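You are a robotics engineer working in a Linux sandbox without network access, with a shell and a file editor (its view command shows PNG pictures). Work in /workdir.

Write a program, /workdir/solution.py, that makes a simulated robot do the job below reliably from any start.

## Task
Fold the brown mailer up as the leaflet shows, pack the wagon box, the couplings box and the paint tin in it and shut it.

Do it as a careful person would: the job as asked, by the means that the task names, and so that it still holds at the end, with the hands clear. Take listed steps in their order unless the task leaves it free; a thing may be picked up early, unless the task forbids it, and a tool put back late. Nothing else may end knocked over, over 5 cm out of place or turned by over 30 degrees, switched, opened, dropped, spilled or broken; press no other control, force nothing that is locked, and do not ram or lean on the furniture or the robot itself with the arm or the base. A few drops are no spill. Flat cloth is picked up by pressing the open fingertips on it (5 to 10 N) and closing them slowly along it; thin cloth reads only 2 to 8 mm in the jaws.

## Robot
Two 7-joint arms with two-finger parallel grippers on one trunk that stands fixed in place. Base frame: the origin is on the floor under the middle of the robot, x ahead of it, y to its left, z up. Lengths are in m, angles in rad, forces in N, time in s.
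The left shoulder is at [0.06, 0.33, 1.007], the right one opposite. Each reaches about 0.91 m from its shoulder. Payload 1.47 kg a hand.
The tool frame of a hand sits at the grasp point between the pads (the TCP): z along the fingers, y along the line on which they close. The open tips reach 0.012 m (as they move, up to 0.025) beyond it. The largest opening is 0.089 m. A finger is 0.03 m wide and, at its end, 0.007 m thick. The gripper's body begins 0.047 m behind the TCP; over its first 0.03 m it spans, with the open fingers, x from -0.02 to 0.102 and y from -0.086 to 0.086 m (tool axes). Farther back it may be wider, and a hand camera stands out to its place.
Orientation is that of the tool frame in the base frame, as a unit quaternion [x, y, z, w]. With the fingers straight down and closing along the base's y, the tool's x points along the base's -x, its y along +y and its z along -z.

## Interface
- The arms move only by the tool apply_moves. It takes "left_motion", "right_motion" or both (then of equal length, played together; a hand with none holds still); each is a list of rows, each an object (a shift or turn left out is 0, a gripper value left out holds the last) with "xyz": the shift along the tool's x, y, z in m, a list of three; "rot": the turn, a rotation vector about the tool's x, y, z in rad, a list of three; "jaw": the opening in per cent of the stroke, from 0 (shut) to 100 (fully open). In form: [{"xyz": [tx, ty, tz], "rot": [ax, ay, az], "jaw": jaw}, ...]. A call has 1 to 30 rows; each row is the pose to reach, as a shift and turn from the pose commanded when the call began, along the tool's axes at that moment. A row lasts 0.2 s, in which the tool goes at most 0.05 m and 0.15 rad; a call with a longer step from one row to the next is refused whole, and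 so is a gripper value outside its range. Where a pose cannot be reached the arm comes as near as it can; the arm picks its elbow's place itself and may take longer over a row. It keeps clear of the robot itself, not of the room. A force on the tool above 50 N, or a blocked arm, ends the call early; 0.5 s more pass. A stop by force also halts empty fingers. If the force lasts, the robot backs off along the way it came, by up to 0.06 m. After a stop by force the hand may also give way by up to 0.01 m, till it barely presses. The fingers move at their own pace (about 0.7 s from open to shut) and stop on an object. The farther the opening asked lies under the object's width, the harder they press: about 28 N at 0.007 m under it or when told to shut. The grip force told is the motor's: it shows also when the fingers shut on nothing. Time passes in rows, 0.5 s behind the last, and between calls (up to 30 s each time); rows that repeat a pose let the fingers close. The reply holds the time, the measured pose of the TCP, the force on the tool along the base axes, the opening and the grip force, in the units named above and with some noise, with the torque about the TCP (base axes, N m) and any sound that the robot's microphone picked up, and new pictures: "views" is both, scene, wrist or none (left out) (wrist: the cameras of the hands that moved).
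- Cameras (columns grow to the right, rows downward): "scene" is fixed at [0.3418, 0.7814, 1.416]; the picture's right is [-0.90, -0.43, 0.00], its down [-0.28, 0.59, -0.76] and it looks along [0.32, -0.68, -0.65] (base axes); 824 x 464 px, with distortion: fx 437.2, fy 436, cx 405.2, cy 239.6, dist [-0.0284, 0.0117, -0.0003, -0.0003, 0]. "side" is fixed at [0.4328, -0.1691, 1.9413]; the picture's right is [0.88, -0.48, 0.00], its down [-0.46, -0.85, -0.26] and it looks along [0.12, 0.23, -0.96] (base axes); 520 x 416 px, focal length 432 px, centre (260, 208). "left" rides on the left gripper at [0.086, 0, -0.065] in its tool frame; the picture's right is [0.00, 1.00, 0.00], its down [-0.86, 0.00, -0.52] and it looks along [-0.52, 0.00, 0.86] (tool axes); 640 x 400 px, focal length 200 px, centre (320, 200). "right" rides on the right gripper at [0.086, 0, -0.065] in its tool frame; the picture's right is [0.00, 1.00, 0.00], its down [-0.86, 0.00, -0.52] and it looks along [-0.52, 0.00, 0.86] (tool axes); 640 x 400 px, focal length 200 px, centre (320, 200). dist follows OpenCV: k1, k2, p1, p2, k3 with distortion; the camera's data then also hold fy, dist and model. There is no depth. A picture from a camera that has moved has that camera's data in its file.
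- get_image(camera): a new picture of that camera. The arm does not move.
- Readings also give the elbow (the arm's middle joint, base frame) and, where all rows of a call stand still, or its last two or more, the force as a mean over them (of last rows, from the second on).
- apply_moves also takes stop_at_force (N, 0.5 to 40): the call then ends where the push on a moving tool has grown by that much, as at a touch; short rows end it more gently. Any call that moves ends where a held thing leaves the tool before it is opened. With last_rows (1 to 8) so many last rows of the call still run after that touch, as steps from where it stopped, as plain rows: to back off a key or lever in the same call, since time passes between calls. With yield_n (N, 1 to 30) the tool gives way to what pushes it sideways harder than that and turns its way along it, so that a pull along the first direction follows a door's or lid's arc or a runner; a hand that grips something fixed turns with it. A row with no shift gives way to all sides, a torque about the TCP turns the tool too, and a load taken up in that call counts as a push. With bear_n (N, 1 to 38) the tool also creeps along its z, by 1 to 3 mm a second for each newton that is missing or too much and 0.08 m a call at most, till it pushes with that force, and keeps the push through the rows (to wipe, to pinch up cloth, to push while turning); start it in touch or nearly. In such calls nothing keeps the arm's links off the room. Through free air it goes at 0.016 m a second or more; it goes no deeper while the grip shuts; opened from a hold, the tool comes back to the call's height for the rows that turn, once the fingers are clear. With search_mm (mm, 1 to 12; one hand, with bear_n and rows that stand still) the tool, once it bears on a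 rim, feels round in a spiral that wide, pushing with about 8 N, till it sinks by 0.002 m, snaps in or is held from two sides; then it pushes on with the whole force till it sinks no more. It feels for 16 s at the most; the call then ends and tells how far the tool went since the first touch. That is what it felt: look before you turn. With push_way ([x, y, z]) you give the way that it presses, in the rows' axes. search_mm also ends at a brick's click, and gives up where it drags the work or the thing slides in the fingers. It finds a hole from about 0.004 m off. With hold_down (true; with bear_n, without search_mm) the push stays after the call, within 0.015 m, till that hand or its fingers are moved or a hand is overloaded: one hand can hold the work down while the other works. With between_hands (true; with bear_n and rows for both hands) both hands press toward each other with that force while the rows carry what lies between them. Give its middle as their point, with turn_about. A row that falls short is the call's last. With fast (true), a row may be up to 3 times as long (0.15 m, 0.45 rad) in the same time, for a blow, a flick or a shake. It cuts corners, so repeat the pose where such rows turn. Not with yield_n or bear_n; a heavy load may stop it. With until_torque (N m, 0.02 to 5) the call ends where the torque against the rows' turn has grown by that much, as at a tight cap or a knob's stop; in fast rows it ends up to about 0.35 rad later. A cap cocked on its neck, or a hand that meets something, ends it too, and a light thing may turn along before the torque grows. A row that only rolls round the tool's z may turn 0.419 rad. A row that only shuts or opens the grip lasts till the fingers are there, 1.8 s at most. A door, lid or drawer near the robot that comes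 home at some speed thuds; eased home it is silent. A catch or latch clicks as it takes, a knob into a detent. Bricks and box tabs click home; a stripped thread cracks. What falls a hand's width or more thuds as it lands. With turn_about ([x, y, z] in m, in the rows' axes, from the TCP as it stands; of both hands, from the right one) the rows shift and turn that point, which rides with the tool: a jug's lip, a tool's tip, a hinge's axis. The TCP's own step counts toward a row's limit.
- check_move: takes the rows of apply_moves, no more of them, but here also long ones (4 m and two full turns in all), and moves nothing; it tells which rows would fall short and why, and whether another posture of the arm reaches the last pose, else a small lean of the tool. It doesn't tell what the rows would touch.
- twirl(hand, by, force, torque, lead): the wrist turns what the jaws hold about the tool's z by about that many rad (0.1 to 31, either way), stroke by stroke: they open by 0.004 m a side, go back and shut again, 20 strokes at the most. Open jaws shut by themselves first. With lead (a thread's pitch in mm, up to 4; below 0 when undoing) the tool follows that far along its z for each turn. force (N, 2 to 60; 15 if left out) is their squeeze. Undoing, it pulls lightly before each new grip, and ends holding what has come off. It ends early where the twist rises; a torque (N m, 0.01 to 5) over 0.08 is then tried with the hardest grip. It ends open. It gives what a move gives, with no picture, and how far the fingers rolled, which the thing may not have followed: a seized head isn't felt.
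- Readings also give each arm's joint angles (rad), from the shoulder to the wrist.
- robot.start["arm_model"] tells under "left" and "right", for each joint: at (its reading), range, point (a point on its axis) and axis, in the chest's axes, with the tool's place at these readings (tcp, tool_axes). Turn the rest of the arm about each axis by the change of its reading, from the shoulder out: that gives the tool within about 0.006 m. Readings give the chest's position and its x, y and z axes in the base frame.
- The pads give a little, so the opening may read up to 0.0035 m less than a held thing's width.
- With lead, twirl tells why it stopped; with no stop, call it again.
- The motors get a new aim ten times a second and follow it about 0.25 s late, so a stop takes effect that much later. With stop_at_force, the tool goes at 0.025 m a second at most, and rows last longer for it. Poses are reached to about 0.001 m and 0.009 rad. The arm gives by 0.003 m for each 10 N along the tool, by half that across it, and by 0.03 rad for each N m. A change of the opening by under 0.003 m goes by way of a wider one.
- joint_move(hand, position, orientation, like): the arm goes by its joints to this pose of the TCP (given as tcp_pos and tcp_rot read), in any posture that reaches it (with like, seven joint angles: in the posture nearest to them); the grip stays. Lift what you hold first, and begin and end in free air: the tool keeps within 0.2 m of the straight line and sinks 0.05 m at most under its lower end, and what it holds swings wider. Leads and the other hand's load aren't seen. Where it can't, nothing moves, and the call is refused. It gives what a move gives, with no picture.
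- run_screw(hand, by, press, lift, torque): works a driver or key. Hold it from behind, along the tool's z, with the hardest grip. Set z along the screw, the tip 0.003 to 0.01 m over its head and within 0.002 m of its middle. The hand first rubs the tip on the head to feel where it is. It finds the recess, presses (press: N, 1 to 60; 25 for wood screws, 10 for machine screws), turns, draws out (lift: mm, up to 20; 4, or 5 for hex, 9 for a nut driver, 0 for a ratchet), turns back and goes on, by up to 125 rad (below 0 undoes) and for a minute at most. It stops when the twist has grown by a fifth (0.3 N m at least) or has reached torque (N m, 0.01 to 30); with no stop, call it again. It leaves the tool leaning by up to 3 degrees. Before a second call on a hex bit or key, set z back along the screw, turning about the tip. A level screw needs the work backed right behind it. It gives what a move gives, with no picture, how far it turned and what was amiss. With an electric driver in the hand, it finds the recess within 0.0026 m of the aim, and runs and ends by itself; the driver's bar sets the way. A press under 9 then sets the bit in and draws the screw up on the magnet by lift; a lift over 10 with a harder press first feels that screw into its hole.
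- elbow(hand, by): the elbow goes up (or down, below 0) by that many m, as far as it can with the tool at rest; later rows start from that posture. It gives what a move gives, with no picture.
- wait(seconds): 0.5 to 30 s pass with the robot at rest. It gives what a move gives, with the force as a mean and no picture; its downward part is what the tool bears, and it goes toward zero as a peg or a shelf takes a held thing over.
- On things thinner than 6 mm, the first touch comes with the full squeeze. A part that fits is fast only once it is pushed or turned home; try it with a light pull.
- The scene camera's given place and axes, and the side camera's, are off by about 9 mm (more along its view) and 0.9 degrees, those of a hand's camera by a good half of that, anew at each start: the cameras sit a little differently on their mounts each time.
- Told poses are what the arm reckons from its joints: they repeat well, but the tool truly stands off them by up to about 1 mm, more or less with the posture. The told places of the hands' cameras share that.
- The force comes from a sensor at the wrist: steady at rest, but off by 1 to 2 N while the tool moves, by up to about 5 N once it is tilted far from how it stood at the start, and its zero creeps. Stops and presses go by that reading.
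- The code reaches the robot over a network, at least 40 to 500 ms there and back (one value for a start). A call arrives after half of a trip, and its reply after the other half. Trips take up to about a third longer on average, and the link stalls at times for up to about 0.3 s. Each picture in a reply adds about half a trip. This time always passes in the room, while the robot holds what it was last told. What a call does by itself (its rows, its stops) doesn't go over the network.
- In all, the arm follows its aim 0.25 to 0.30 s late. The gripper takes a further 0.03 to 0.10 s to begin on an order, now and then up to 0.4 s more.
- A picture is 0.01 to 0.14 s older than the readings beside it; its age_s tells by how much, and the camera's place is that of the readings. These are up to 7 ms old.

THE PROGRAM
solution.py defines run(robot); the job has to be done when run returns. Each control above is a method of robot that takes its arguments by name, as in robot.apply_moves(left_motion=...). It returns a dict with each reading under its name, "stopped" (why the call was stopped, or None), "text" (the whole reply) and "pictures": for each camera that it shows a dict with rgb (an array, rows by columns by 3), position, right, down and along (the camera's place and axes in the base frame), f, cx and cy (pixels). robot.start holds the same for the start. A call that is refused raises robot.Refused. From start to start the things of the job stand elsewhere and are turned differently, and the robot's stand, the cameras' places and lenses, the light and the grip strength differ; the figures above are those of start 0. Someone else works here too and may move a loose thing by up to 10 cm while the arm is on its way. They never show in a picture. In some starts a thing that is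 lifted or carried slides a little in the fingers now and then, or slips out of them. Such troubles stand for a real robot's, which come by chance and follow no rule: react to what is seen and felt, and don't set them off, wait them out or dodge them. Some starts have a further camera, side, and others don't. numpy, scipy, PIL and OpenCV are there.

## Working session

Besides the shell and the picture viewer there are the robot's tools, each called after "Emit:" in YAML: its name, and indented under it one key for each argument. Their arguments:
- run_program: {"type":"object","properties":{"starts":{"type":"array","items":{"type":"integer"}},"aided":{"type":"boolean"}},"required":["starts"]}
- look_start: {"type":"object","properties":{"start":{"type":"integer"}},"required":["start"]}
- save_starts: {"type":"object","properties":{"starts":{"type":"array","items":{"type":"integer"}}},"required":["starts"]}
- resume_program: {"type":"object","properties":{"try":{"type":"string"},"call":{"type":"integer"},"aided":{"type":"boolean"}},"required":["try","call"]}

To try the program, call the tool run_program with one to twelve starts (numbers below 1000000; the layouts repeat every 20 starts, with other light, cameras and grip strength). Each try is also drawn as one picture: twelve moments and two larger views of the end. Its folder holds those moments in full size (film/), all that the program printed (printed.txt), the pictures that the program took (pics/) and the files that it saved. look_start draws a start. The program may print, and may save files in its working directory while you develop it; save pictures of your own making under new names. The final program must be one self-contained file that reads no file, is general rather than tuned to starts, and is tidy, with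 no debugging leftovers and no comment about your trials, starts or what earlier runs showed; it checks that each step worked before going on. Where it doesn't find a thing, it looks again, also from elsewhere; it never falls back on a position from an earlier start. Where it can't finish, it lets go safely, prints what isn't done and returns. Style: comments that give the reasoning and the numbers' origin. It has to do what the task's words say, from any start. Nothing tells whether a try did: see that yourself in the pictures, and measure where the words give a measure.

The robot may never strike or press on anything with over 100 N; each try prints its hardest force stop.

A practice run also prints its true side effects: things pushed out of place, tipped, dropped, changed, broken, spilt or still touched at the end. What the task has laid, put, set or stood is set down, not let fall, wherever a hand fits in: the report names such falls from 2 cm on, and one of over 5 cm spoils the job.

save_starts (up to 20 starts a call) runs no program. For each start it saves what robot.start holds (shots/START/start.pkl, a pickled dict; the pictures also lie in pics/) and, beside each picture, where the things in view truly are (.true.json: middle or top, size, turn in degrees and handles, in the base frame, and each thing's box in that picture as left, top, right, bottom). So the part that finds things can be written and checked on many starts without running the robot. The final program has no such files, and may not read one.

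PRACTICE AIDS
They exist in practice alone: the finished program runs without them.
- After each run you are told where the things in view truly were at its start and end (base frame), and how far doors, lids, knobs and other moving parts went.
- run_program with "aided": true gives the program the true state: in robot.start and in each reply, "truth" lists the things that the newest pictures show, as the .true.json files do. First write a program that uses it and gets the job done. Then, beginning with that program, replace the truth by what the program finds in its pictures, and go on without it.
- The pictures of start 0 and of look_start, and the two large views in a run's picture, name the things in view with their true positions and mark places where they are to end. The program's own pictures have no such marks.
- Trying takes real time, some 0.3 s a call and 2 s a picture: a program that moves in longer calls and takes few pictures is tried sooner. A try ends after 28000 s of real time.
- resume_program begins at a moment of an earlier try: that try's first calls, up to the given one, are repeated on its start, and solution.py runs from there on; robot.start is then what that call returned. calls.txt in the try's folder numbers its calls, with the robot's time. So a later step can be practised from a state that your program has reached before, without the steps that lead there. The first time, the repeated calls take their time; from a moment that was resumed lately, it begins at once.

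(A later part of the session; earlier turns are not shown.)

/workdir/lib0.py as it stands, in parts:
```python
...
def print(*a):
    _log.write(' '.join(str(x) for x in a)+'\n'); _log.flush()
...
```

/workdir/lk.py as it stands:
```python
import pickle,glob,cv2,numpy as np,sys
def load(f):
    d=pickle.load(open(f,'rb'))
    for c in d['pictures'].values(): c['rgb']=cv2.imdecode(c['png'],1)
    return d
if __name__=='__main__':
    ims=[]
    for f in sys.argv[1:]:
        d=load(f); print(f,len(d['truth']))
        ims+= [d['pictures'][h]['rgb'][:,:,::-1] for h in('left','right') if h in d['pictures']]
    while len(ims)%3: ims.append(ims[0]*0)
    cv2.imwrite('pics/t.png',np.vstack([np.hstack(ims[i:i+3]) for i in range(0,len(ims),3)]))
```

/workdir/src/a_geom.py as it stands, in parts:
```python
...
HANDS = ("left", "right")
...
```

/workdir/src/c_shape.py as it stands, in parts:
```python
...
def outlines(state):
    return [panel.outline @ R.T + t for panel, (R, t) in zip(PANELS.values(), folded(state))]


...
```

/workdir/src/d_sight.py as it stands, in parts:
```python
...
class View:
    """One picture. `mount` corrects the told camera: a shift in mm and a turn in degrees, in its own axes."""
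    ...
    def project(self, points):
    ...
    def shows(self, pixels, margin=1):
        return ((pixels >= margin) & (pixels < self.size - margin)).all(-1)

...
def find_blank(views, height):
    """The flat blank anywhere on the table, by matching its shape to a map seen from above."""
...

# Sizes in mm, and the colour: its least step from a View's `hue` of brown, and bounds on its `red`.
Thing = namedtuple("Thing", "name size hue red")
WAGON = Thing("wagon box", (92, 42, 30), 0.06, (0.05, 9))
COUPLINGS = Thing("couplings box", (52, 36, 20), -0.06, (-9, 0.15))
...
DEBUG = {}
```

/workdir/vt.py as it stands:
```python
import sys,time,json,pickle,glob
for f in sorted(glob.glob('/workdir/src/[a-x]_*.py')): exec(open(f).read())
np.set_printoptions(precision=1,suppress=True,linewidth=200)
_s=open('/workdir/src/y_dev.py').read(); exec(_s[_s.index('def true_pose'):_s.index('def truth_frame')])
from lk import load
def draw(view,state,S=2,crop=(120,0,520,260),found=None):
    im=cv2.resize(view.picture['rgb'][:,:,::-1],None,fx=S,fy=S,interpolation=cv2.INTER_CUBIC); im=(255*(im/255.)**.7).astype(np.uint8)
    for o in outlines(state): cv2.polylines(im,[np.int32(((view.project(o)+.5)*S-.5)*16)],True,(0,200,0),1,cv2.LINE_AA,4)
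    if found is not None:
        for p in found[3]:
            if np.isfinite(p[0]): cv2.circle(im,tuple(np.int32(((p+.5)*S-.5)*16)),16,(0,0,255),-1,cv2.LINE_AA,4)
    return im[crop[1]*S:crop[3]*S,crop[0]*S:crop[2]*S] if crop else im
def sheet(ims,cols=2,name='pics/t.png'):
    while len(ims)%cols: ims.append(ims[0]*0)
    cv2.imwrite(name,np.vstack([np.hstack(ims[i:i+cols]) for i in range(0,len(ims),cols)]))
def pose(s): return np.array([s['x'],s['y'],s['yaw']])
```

```bash
cd /workdir && ./lg 056 start9 | cut -c1-200 | tail -50; ./lg 056 start8 | cut -c1-200 | tail; cat v2.py | head -40
```

```text
runs/056_start9
slide 0.35 147.88994067750724 [29.4 67.7 0] (array([124., 0., 0]), array([-35., 253., 0])) 52.20831093569063
on blank t=10 L e[0 -1 3] F[1 0 6] w0 R e[0 0 4] F[1 0 7] w0 | M[0 0 1] 0 0
slid t=13 L e[0 -2 3] F[1 -2 7] w0 R e[0 2 3] F[1 3 8] w0 | M[25 10 2] 29 0
miss [-47.4 3.2 0] -23.003798708087885
slide 0.5 119.1322601484676 [59.4 40.2 0] (array([-55., -87., 0]), array([55., 172., 0])) 72.68504768125189
on blank t=21 L e[0 0 3] F[0 0 4] w0 R e[0 -1 4] F[1 1 5] w0 | M[0 0 1] 0 0
slid t=23 L e[-1 -1 3] F[-2 -1 5] w0 R e[0 -1 4] F[3 1 6] w0 | M[13 0 2] 19 0
miss [-76.6 33.2 0] -40.20513279968054
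slide 0.5 99.77126287391434 [75.9 19.1 0] (array([-55., -87., 0]), array([55., 172., 0])) 61.585802958785735
on blank t=32 L e[-1 0 3] F[2 0 5] w0 R e[0 -1 4] F[1 0 4] w0 | M[-1 0 1] 0 0
slid t=34 L e[0 0 3] F[-1 -1 4] w0 R e[-1 0 4] F[3 1 8] w0 | M[5 -2 2] 16 0
miss [-75.9 39.2 0] -34.505674348137546
slide 0.7 84.3913057850948 [89.9 -0.7 0] (array([-124., 0., 0]), array([55., 172., 0])) 19.442251538445475
on blank t=44 L e[-1 1 3] F[0 0 4] w0 R e[-1 -1 4] F[1 0 4] w0 | M[0 0 1] 0 0
slid t=47 L e[-1 -1 3] F[-2 1 4] w0 R e[-1 2 4] F[1 2 6] w0 | M[15 -18 2] 17 0
miss [-91 61.3 0] -41.78812627825886
slide 0.7 67.10551801378728 [94.4 -8.6 0] (array([-190., 0., 0]), array([124., 0., 0])) 22.157062616971345
on blank t=56 L e[-1 0 3] F[-1 0 2] w0 R e[-1 -1 4] F[1 1 5] w0 | M[0 -1 1] 0 0
slid t=60 L e[0 0 2] F[-1 0 2] w0 R e[0 -2 4] F[-1 -1 5] w0 | M[84 -4 2] 31 0
miss [-29.8 7.4 0] -15.92105425426729
slide 1 36.052709658403444 [37.1 -18 0] (array([-190., 0., 0]), array([55., 0., 0])) 54.772954944436606
on blank t=68 L e[-1 0 3] F[0 -1 4] w0 R e[-1 1 4] F[1 0 4] w0 | M[0 0 1] 0 0
slid t=70 L e[-1 0 2] F[-1 0 4] w0 R e[-2 -1 4] F[-1 -1 5] w0 | M[47 -9 2] 17 0
miss [-21 12.4 0] -19.026643975354943
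slide 1 19.026643975354972 [4.3 -8.2 0] (array([-190., 0., 0]), array([55., 0., 0])) 55.0
on blank t=78 L e[0 1 3] F[0 -1 5] w0 R e[0 0 4] F[1 0 6] w0 | M[0 0 1] 0 0
slid t=79 L e[0 2 3] F[-1 2 6] w0 R e[-2 -2 4] F[-2 -2 6] w0 | M[14 -3 1] 7 0
miss [-7.6 5 0] -11.866381132992984
LOOK cal t=91 [0 0 0] 0.0 
LOOK cal t=101 [0 0 0] 0.0 
held t=129 L e[2 -1 2] F[0 0 0] w89 R e[-5 2 15] F[1 -2 22] w0 | M[0 0 2] 0 0
pushed t=132 L e[0 3 5] F[-2 9 0] w89 R e[-5 2 15] F[2 -2 23] w0 | M[0 -1 2] 0 0
HEARD ['left hand out of reach, approached as far as the arm can: row 4 (row 4: the arm is stretched; short by 0.011 m and 0.035 rad)']
SHORT left [36.7 233.7 44.4] for [38 204.5 122.9] [0.265, 1.389, 0.01, 0.319, 0.0, 1.539, -1.508] [-2.2 9.2 1.1] [2.1 -3.2 23.5]
TROUBLE the left hand fell short ['run:715', 'back_wall:352', 'go:181']
18:07:10
runs/056_start8
slide 1 27.716373778417278 [-193 35.5 0] (array([-190., 0., 0]), array([124., 0., 0])) 59.92612660125724
on blank t=10 L e[-1 1 4] F[0 -2 8] w0 R e[-1 -1 4] F[1 -1 6] w0 | M[0 0 1] 0 0
TROUBLE stopped in row 3 (left hand): the force on the tool passed its limit at 50 N (the readings are from after the stop)
18:07:10
exec(open('vt.py').read())
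def calib(run,sel=None,free=PLACE+('z',)):
    L=[load(f) for f in sorted(glob.glob(f'runs/{run}/look_*_cal.pkl'))]
    views=[View(h,d['pictures'][h],740) for i,d in enumerate(L) if sel is None or i in sel for h in HANDS]
    st,sc=find_blank(views,740); mounts={h:np.zeros(6) for h in HANDS}
    for k in range(2): st,ok=refine(views,st,free,mounts)
    T={}
    for d in L: T.update(d['truth'])
    return st,mounts,views,None,ok,true_pose(T)
if __name__=='__main__':
  np.set_printoptions(precision=2)
  for run in ('056_start7','056_start13','056_start0','056_start2','056_start9'):
    for sel in (None,(0,1),(2,3)):
        t=time.time(); st,m,views,pan,ok,tp=calib(run,sel); ms=DEBUG['miss']
        print(run,pose(st)-tp,f"z{st['z']:.2f}",m['left'],m['right'],f'ok {ok.mean():.2f} n{len(ok)} mean {np.mean(ms[ok]):.2f} sd {np.std(ms[ok]):.2f} {time.time()-t:.1f}s')
  st,m,views,pan,ok,tp=calib('056_start7')
  sheet([draw(v,st,2,(90,0,560,270),f) for v,f in list(zip(views,DEBUG['found']))[1:7:2]+list(zip(views,DEBUG['found']))[6:7]])
  idx=np.concatenate([f[0] for f in DEBUG['found']]); ms=DEBUG['miss']; o=''
  key=[(RIM_PANEL[i],tuple(RIM_WAY[i].round(2)[:2])) for i in idx]
  for k in sorted(set(key)):
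      s=np.array([q==k for q in key])&np.isfinite(ms)
      if s.sum()>8: o+=f'{list(PANELS)[k[0]]}{RIM_POINT[idx[s]].mean(0)[:2].round().astype(int)}:{np.median(ms[s]):.2f}; '
  print(o)
```

View /workdir/pics/lay0.png

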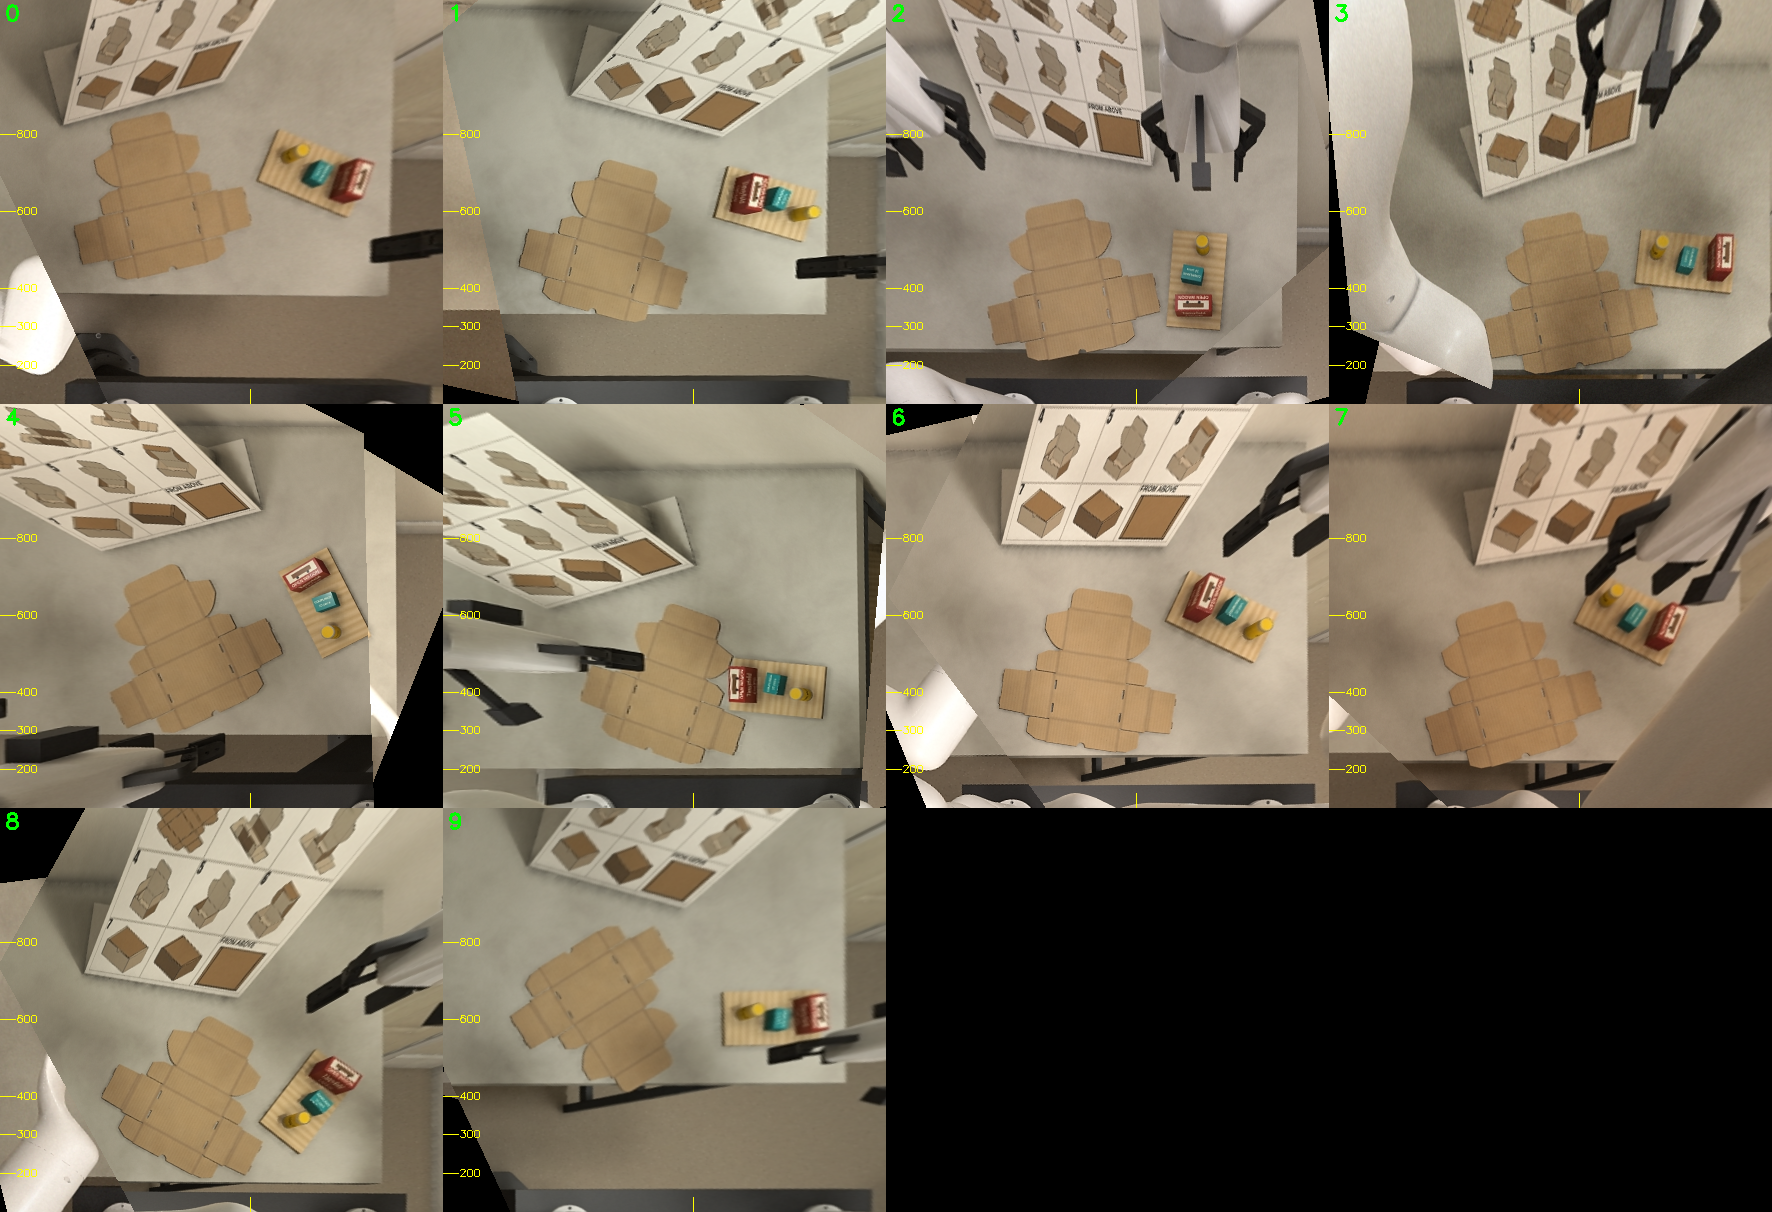

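```bash
cd /workdir && cat layout.py
```

```text
import numpy as np, cv2, json, glob
from ortho import *
tiles=[]
S=2.6 # mm per px
X,Y=np.meshgrid(np.arange(1150,100,-S)/1000,np.arange(650,-500,-S)/1000,indexing='ij')
P=np.stack([X,Y,np.full_like(X,0.742)],-1)
for s in range(20):
    out=np.zeros(X.shape+(3,),np.uint8)
    for cam in ('side','scene'):
        f=f'shots/{s}/pics/000_{cam}.png'
        if not glob.glob(f): continue
        c=load(f); uv=project(c,P).astype(np.float32)
        im=cv2.remap(c['rgb'],uv[...,0],uv[...,1],cv2.INTER_LINEAR)
        h,w=c['rgb'].shape[:2]
        ok=(uv[...,0]>0)&(uv[...,0]<w-1)&(uv[...,1]>0)&(uv[...,1]<h-1)&((P-c['position'])@c['along']>0)
        out[ok]=im[ok]
    for x in (200,300,400,600,800): cv2.line(out,(0,int((1150-x)/S)),(15,int((1150-x)/S)),(255,255,0)); cv2.putText(out,str(x),(16,int((1150-x)/S)+3),0,0.35,(255,255,0))
    cv2.line(out,(int(650/S),out.shape[0]-15),(int(650/S),out.shape[0]),(255,255,0))
    cv2.putText(out,str(s),(5,20),0,0.7,(0,255,0),2)
    tiles.append(out)
for k in range(2):
    t=tiles[k*10:k*10+10]+[tiles[0]*0]*2
    cv2.imwrite(f'pics/lay{k}.png',np.vstack([np.hstack(t[i*4:i*4+4]) for i in range(3)])[:,:,::-1])
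```

```bash
cd /workdir && ./lg 056 start13 | cut -c1-200 | sed -n 8,36p; ./lg 056 start2 | cut -c1-200 | tail -6;  ./lg 056 start13 | cut -c1-230 | tail -26
```

```text
slid t=25 L e[-1 1 4] F[-1 -3 8] w0 R e[-2 0 3] F[-1 -1 5] w0 | M[3 15 2] -3 0
miss [0 -19 0] 5.6228766785169455
slide 1 -5.6228766785169455 [7.7 18.6 0] (array([-190., 0., 0]), array([190., 0., 0])) 149.46787388741382
on blank t=33 L e[0 1 4] F[-1 -3 8] w0 R e[0 1 3] F[1 -1 6] w0 | M[0 0 2] 0 0
slid t=35 L e[0 0 4] F[-1 -6 11] w0 R e[-2 1 3] F[-1 0 6] w0 | M[0 9 2] -3 0
miss [-1 -10 0] 3.025595400570211
LOOK cal t=45 [0 0 0] 0.0 
LOOK cal t=55 [0 0.1 0] -0.0 
held t=82 R e[-4 3 14] F[3 -3 22] w0 | M[-1 1 1] 0 0
pushed t=84 L e[-2 4 4] F[-2 9 0] w89 R e[-4 3 14] F[2 -3 22] w0 | M[-1 -1 2] 1 0
28 t=87 L e[-1 4 4] F[-2 7 3] w89 R e[-4 3 14] F[2 -2 22] w0 | bw=8 l=25 tf=8 M[-1 -1 2] 1 0
off t=89 R e[-4 3 14] F[2 -2 22] w0 | l=6 M[-1 -1 2] 1 0
25 t=91 L e[1 -1 1] F[0 1 -1] w89 R e[-5 3 14] F[1 -3 22] w0 | bw=12 l=21 tf=3 M[-1 -2 2] 1 0
90 t=94 R e[-5 3 14] F[1 -3 22] w0 | bw=73 l=23 tf=4 M[-1 -2 2] 1 0
over t=98 R e[-5 3 14] F[1 -2 21] w0 | bw=133 l=20 tf=3 M[-1 -2 2] 1 0
back t=105 | l=10 M[0 -2 2] 1 0
LOOK back t=112 [-0.5 -2.1 0] 1.0 bw=133 l=10
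held t=123 L e[0 10 14] F[1 6 24] w0 | bw=70 l=10 M[0 0 1] 0 0
pushed t=126 L e[0 10 14] F[1 6 23] w0 R e[-2 -7 1] F[1 -8 3] w43 | bw=70 l=10 M[0 0 1] 0 0
12 t=127 L e[0 10 14] F[0 6 23] w0 R e[-1 -8 -3] F[0 -8 -2] w43 | bw=70 fw=11 l=10 M[0 0 1] 0 0
25 t=128 L e[0 10 14] F[0 6 24] w0 | bw=70 l=10 M[0 0 1] 0 0
off t=130 L e[0 10 14] F[0 6 24] w0 | bw=70 l=10 M[0 0 1] 0 0
in t=132 L e[0 10 14] F[0 6 24] w0 | bw=70 l=10 M[0 0 1] 0 0
over t=135 L e[0 10 14] F[1 6 24] w0 | bw=70 l=10 M[0 0 1] 0 0
front t=144 | M[0 -2 1] 0 0
LOOK front t=150 [0.3 -1.4 0] -0.0 bw=70 l=10
ear t=172 L e[-1 6 10] F[-1 0 19] w0 | bw=65 rbe=146 M[-1 0 1] 0 0
off t=174 L e[-1 6 10] F[-1 0 19] w0 | bw=65 l=10 rbe=79 M[-1 0 1] 0 0
ear t=183 L e[-1 6 10] F[-1 1 19] w0 | bw=65 rbe=79 M[-1 0 1] 0 0
LOOK cal t=42 [0 0 0] 0.0 
held t=66 R e[-4 3 14] F[2 -2 22] w0 | M[0 0 1] 0 0
pushed t=69 L e[-2 4 2] F[-1 8 0] w89 R e[-4 3 14] F[1 -2 23] w0 | M[0 -1 2] 0 0
28 t=71 L e[-3 4 3] F[-2 7 2] w89 R e[-4 2 14] F[1 -3 22] w0 | bw=8 l=24 tf=8 M[0 -2 2] 1 0
TROUBLE stopped in row 4 (left hand): the force on the tool passed its limit at 50 N (the readings are from after the stop)
18:08:26
curl t=297 L e[-1 6 11] F[-1 0 19] w0 | bw=66 lbe=80 rbe=79 riw=15 row=48 rwt=43 M[-1 2 1] 0 0
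off t=299 L e[-1 6 11] F[-1 0 19] w0 | bw=66 lbe=80 l=-25 rbe=79 riw=4 row=20 rwt=20 M[-1 2 1] 0 0
on ears t=303 L e[0 0 2] F[0 0 4] w89 | bw=66 lbe=80 rbe=79 riw=4 row=20 rwt=20 M[-1 1 2] 1 0
raise t=308 L e[0 0 2] F[0 0 4] w89 | bw=67 lbe=80 rbe=79 riw=12 row=55 rwt=40 M[-1 0 1] 0 0
upright t=309 L e[0 0 1] F[0 0 3] w81 | lbe=80 rbe=79 riw=12 row=55 rwt=40 M[-1 0 1] 0 0
upright t=310 L e[0 0 1] F[0 0 3] w71 | bw=83 lbe=80 rbe=82 riw=12 row=55 rwt=39 M[-1 0 1] 0 0
upright t=311 L e[0 0 1] F[0 0 3] w62 | bw=89 lbe=80 rbe=86 riw=12 row=55 rwt=39 M[-1 0 1] 0 0
up t=314 L e[0 0 1] F[0 0 3] w62 | bw=89 lbe=83 rbe=90 riw=12 row=90 rwt=41 M[-5 0 1] -1 0
mid t=316 L e[0 0 1] F[0 0 3] w61 R e[0 1 0] F[-1 0 2] w48 | bw=89 lbe=84 rbe=90 riw=30 row=90 rwt=100 M[-6 -1 1] -2 0
low t=319 L e[0 -1 1] F[0 0 3] w62 R e[-2 2 4] F[-3 1 6] w18 | bw=91 lbe=70 rbe=90 riw=92 row=89 rwt=77 M[1 -1 1] 0 0
pinch t=320 L e[0 -1 1] F[0 0 3] w62 R e[-1 2 3] F[-3 1 5] w9 | bw=91 lbe=70 rbe=90 riw=110 row=90 rwt=70 M[-1 -1 1] 0 0
9.2
open t=322 L e[0 -1 1] F[0 -1 2] w61 R e[-1 2 3] F[0 0 0] w30 | bw=91 lbe=69 rbe=90 riw=102 row=90 rwt=77 M[0 -1 1] 0 0
HEARD ['heard: click, click']
seat t=327 L e[0 -1 1] F[0 0 2] w61 R e[-4 5 10] F[-2 2 12] w0 | bw=91 lbe=69 rbe=90 riw=98 row=90 rwt=81 M[0 -1 1] 0 0 | heard: click, click
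away t=330 L e[0 0 1] F[0 0 3] w61 | bw=91 lbe=63 l=-24 riw=98 tf=18 M[3 -3 1] -2 0
LOOK sideR t=341 [2.8 -2.6 0] -2.2 bw=91 l=-24 lbe=63 rbe=90 riw=98 row=90 rwt=81 tf=18
pushed t=361 L e[-5 0 3] F[-10 0 5] w89 R e[-3 4 14] F[2 -1 16] w0 | bw=91 lbe=63 rbe=90 riw=98 row=90 rwt=81 M[2 1 1] 0 0
curl t=367 R e[-2 4 13] F[4 -2 17] w0 | bw=91 lbe=63 l=-24 rbe=90 riw=98 row=90 rwt=81 M[3 1 1] 0 0
off t=369 R e[-2 4 13] F[5 -2 18] w0 | bw=91 lwt=10 l=-24 rbe=90 riw=98 row=90 rwt=81 M[3 1 1] 0 0
raise t=374 L e[0 -1 0] F[-1 1 0] w20 R e[-2 4 13] F[4 -2 17] w0 | bw=83 lbe=66 liw=14 low=16 lwt=78 rbe=89 riw=97 row=90 rwt=82 M[3 1 1] 0 0
up t=376 R e[-2 5 13] F[4 -1 17] w0 | bw=83 lbe=90 liw=11 low=6 lwt=138 rbe=89 riw=97 row=90 rwt=82 M[3 1 1] 0 0
mid t=379 L e[0 -1 1] F[-1 2 2] w48 R e[-2 5 13] F[3 -2 17] w0 | bw=83 lbe=98 liw=10 lwt=151 rbe=89 riw=97 row=90 rwt=82 M[3 1 1] 0 0
low t=381 L e[5 -1 3] F[7 -5 13] w16 R e[-3 5 14] F[2 -1 16] w0 | bw=83 lbe=103 liw=30 lwt=145 rbe=89 riw=97 row=90 rwt=82 M[3 1 1] 0 0
TROUBLE stopped in row 2 (right hand): the force on the tool passed its limit at 50 N (the readings are from after the stop)
18:08:26
```

```bash
cd /workdir && python3 - <<'EOF'
s=open('src/d_sight.py').read()
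s=s.replace('''

# Sizes in mm, and the colour''','''

def find_table_edge(views, blank):
    """The x of the table's near edge: where its grey ends, going from the blank toward the robot.
    If that doesn't show, the blank tells how far the table comes at least."""
    nearest = np.vstack(outlines(blank))[:, 0].min() + 25
    x, y = np.meshgrid(np.arange(nearest + 60, 100, -5), np.arange(-200, 550, 10), indexing="ij")
    points = np.stack([x, y, 0 * x + blank["z"]], -1).reshape(-1, 3)
    grey = np.zeros(len(points), bool)
    for view in views:
        pixels = view.project(points)
        seen = view.shows(pixels)
        column, row = pixels[seen].round().astype(int).T
        grey[seen] |= (abs(view.red[row, column]) < 0.08) & (view.light[row, column] > 0.6)
    share = grey.reshape(x.shape).mean(1)
    DEBUG['share'] = share
    ends = np.nonzero(share[4:] < share[:-4] / 2 - 0.05)[0]
    return min(nearest, x[ends[0] + 3, 0]) if len(ends) else nearest


# Sizes in mm, and the colour''')
open('src/d_sight.py','w').write(s)
EOF
cat > g4.py <<'EOF'
exec(open('vt.py').read())
for s in range(20):
    d=pickle.load(open(f'shots/{s}/start.pkl','rb'))
    views=[View(n,p,740) for n,p in d['pictures'].items()]; t=time.time()
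    st,sc=find_blank(views,740); t=time.time()-t
    print(s,f'{t:.1f}s',[round(find_table_edge(v,st)) for v in ([x for x in views if x.name in HANDS],views)], round(np.vstack(outlines(st))[:,0].min()+25))
for run in ('056_start7','056_start13','056_start0','056_start2','056_start9'):
    L=[load(f) for f in sorted(glob.glob(f'runs/{run}/look_*_cal.pkl'))][:2]
    views=[View(h,d['pictures'][h],740) for d in L for h in HANDS]; st,sc=find_blank(views,740)
    print(run,find_table_edge(views,st),(DEBUG['share']*10).astype(int))
EOF
python3 g4.py
```

```text
0 0.1s [389, 379] 444
1 0.1s [339, 334] 344
2 0.1s [242, 237] 242
3 0.1s [202, 187] 202
4 0.1s [292, 287] 327
5 0.1s [228, 193] 228
6 0.1s [267, 232] 267
7 0.1s [249, 219] 249
8 0.1s [222, 182] 222
9 0.1s [432, 227] 442
10 0.1s [213, 183] 213
11 0.1s [242, 232] 292
12 0.1s [239, 224] 254
13 0.1s [202, 197] 217
14 0.1s [245, 235] 250
15 0.1s [227, 227] 227
16 0.1s [288, 283] 318
17 0.1s [221, 186] 221
18 0.1s [387, 422] 422
19 0.1s [287, 237] 307
056_start7 237.2 [ 4  4  5  5  6  6  6  6  6  6  6  6  6  6  7  8 10 10 10 10 10 10 10 10 10 10 10 10 10 10 10 10 10  8  0  0  0  1  1  0  0  0  0  0  0  0  0  0  0  0  0  0  0  0  0  0  0  0  0  0  0]
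056_start13 184.80424771750313 [ 3  3  3  3  3  4  4  4  4  4  5  5  6  7  8  9  9 10 10 10 10 10 10 10 10 10 10 10 10 10 10 10 10 10 10 10 10 10 10 10 10 10  9  9  9  9  9  9  3  0  0  0  0  0  0  0  0  0  0  0  0  0  0  0]
056_start0 389.80424771750313 [4 4 4 5 5 6 6 6 6 6 6 6 6 6 6 7 1 1 1 1 1 1 0 0 0 0 0 0 0 0 0 0 0 0 0 0 0 0 0 0 0 0 0 0 0 0 1 1 0 0 0 0 0 0 0 0 0 0 0 0 0 0 0 0 0 0 0 0 0 0 0 0 0]
056_start2 232.2 [ 2  2  3  4  4  4  4  4  4  4  4  4  4  4  5  8  8  9  8  8  8  9 10 10 10 10 10 10 10 10 10 10 10 10 10 10  8  0  0  1  0  0  0  0  0  0  0  0  0  0  0  0  0  0  0  0  0  0  0  0  0  0  0]
056_start9 402.1196370436738 [5 5 5 5 5 3 1 1 1 2 2 2 2 2 2 1 2 1 1 1 1 1 0 0 0 0 0 0 0 0 0 0 0 0 0 0 0 0 0 0 0 0 0 0 1 0 0 0 0 0 0 0 0 0 0 0 0 0 0 0 0 0 0 0 0 0 0 0 0 0 0 0 0]
```

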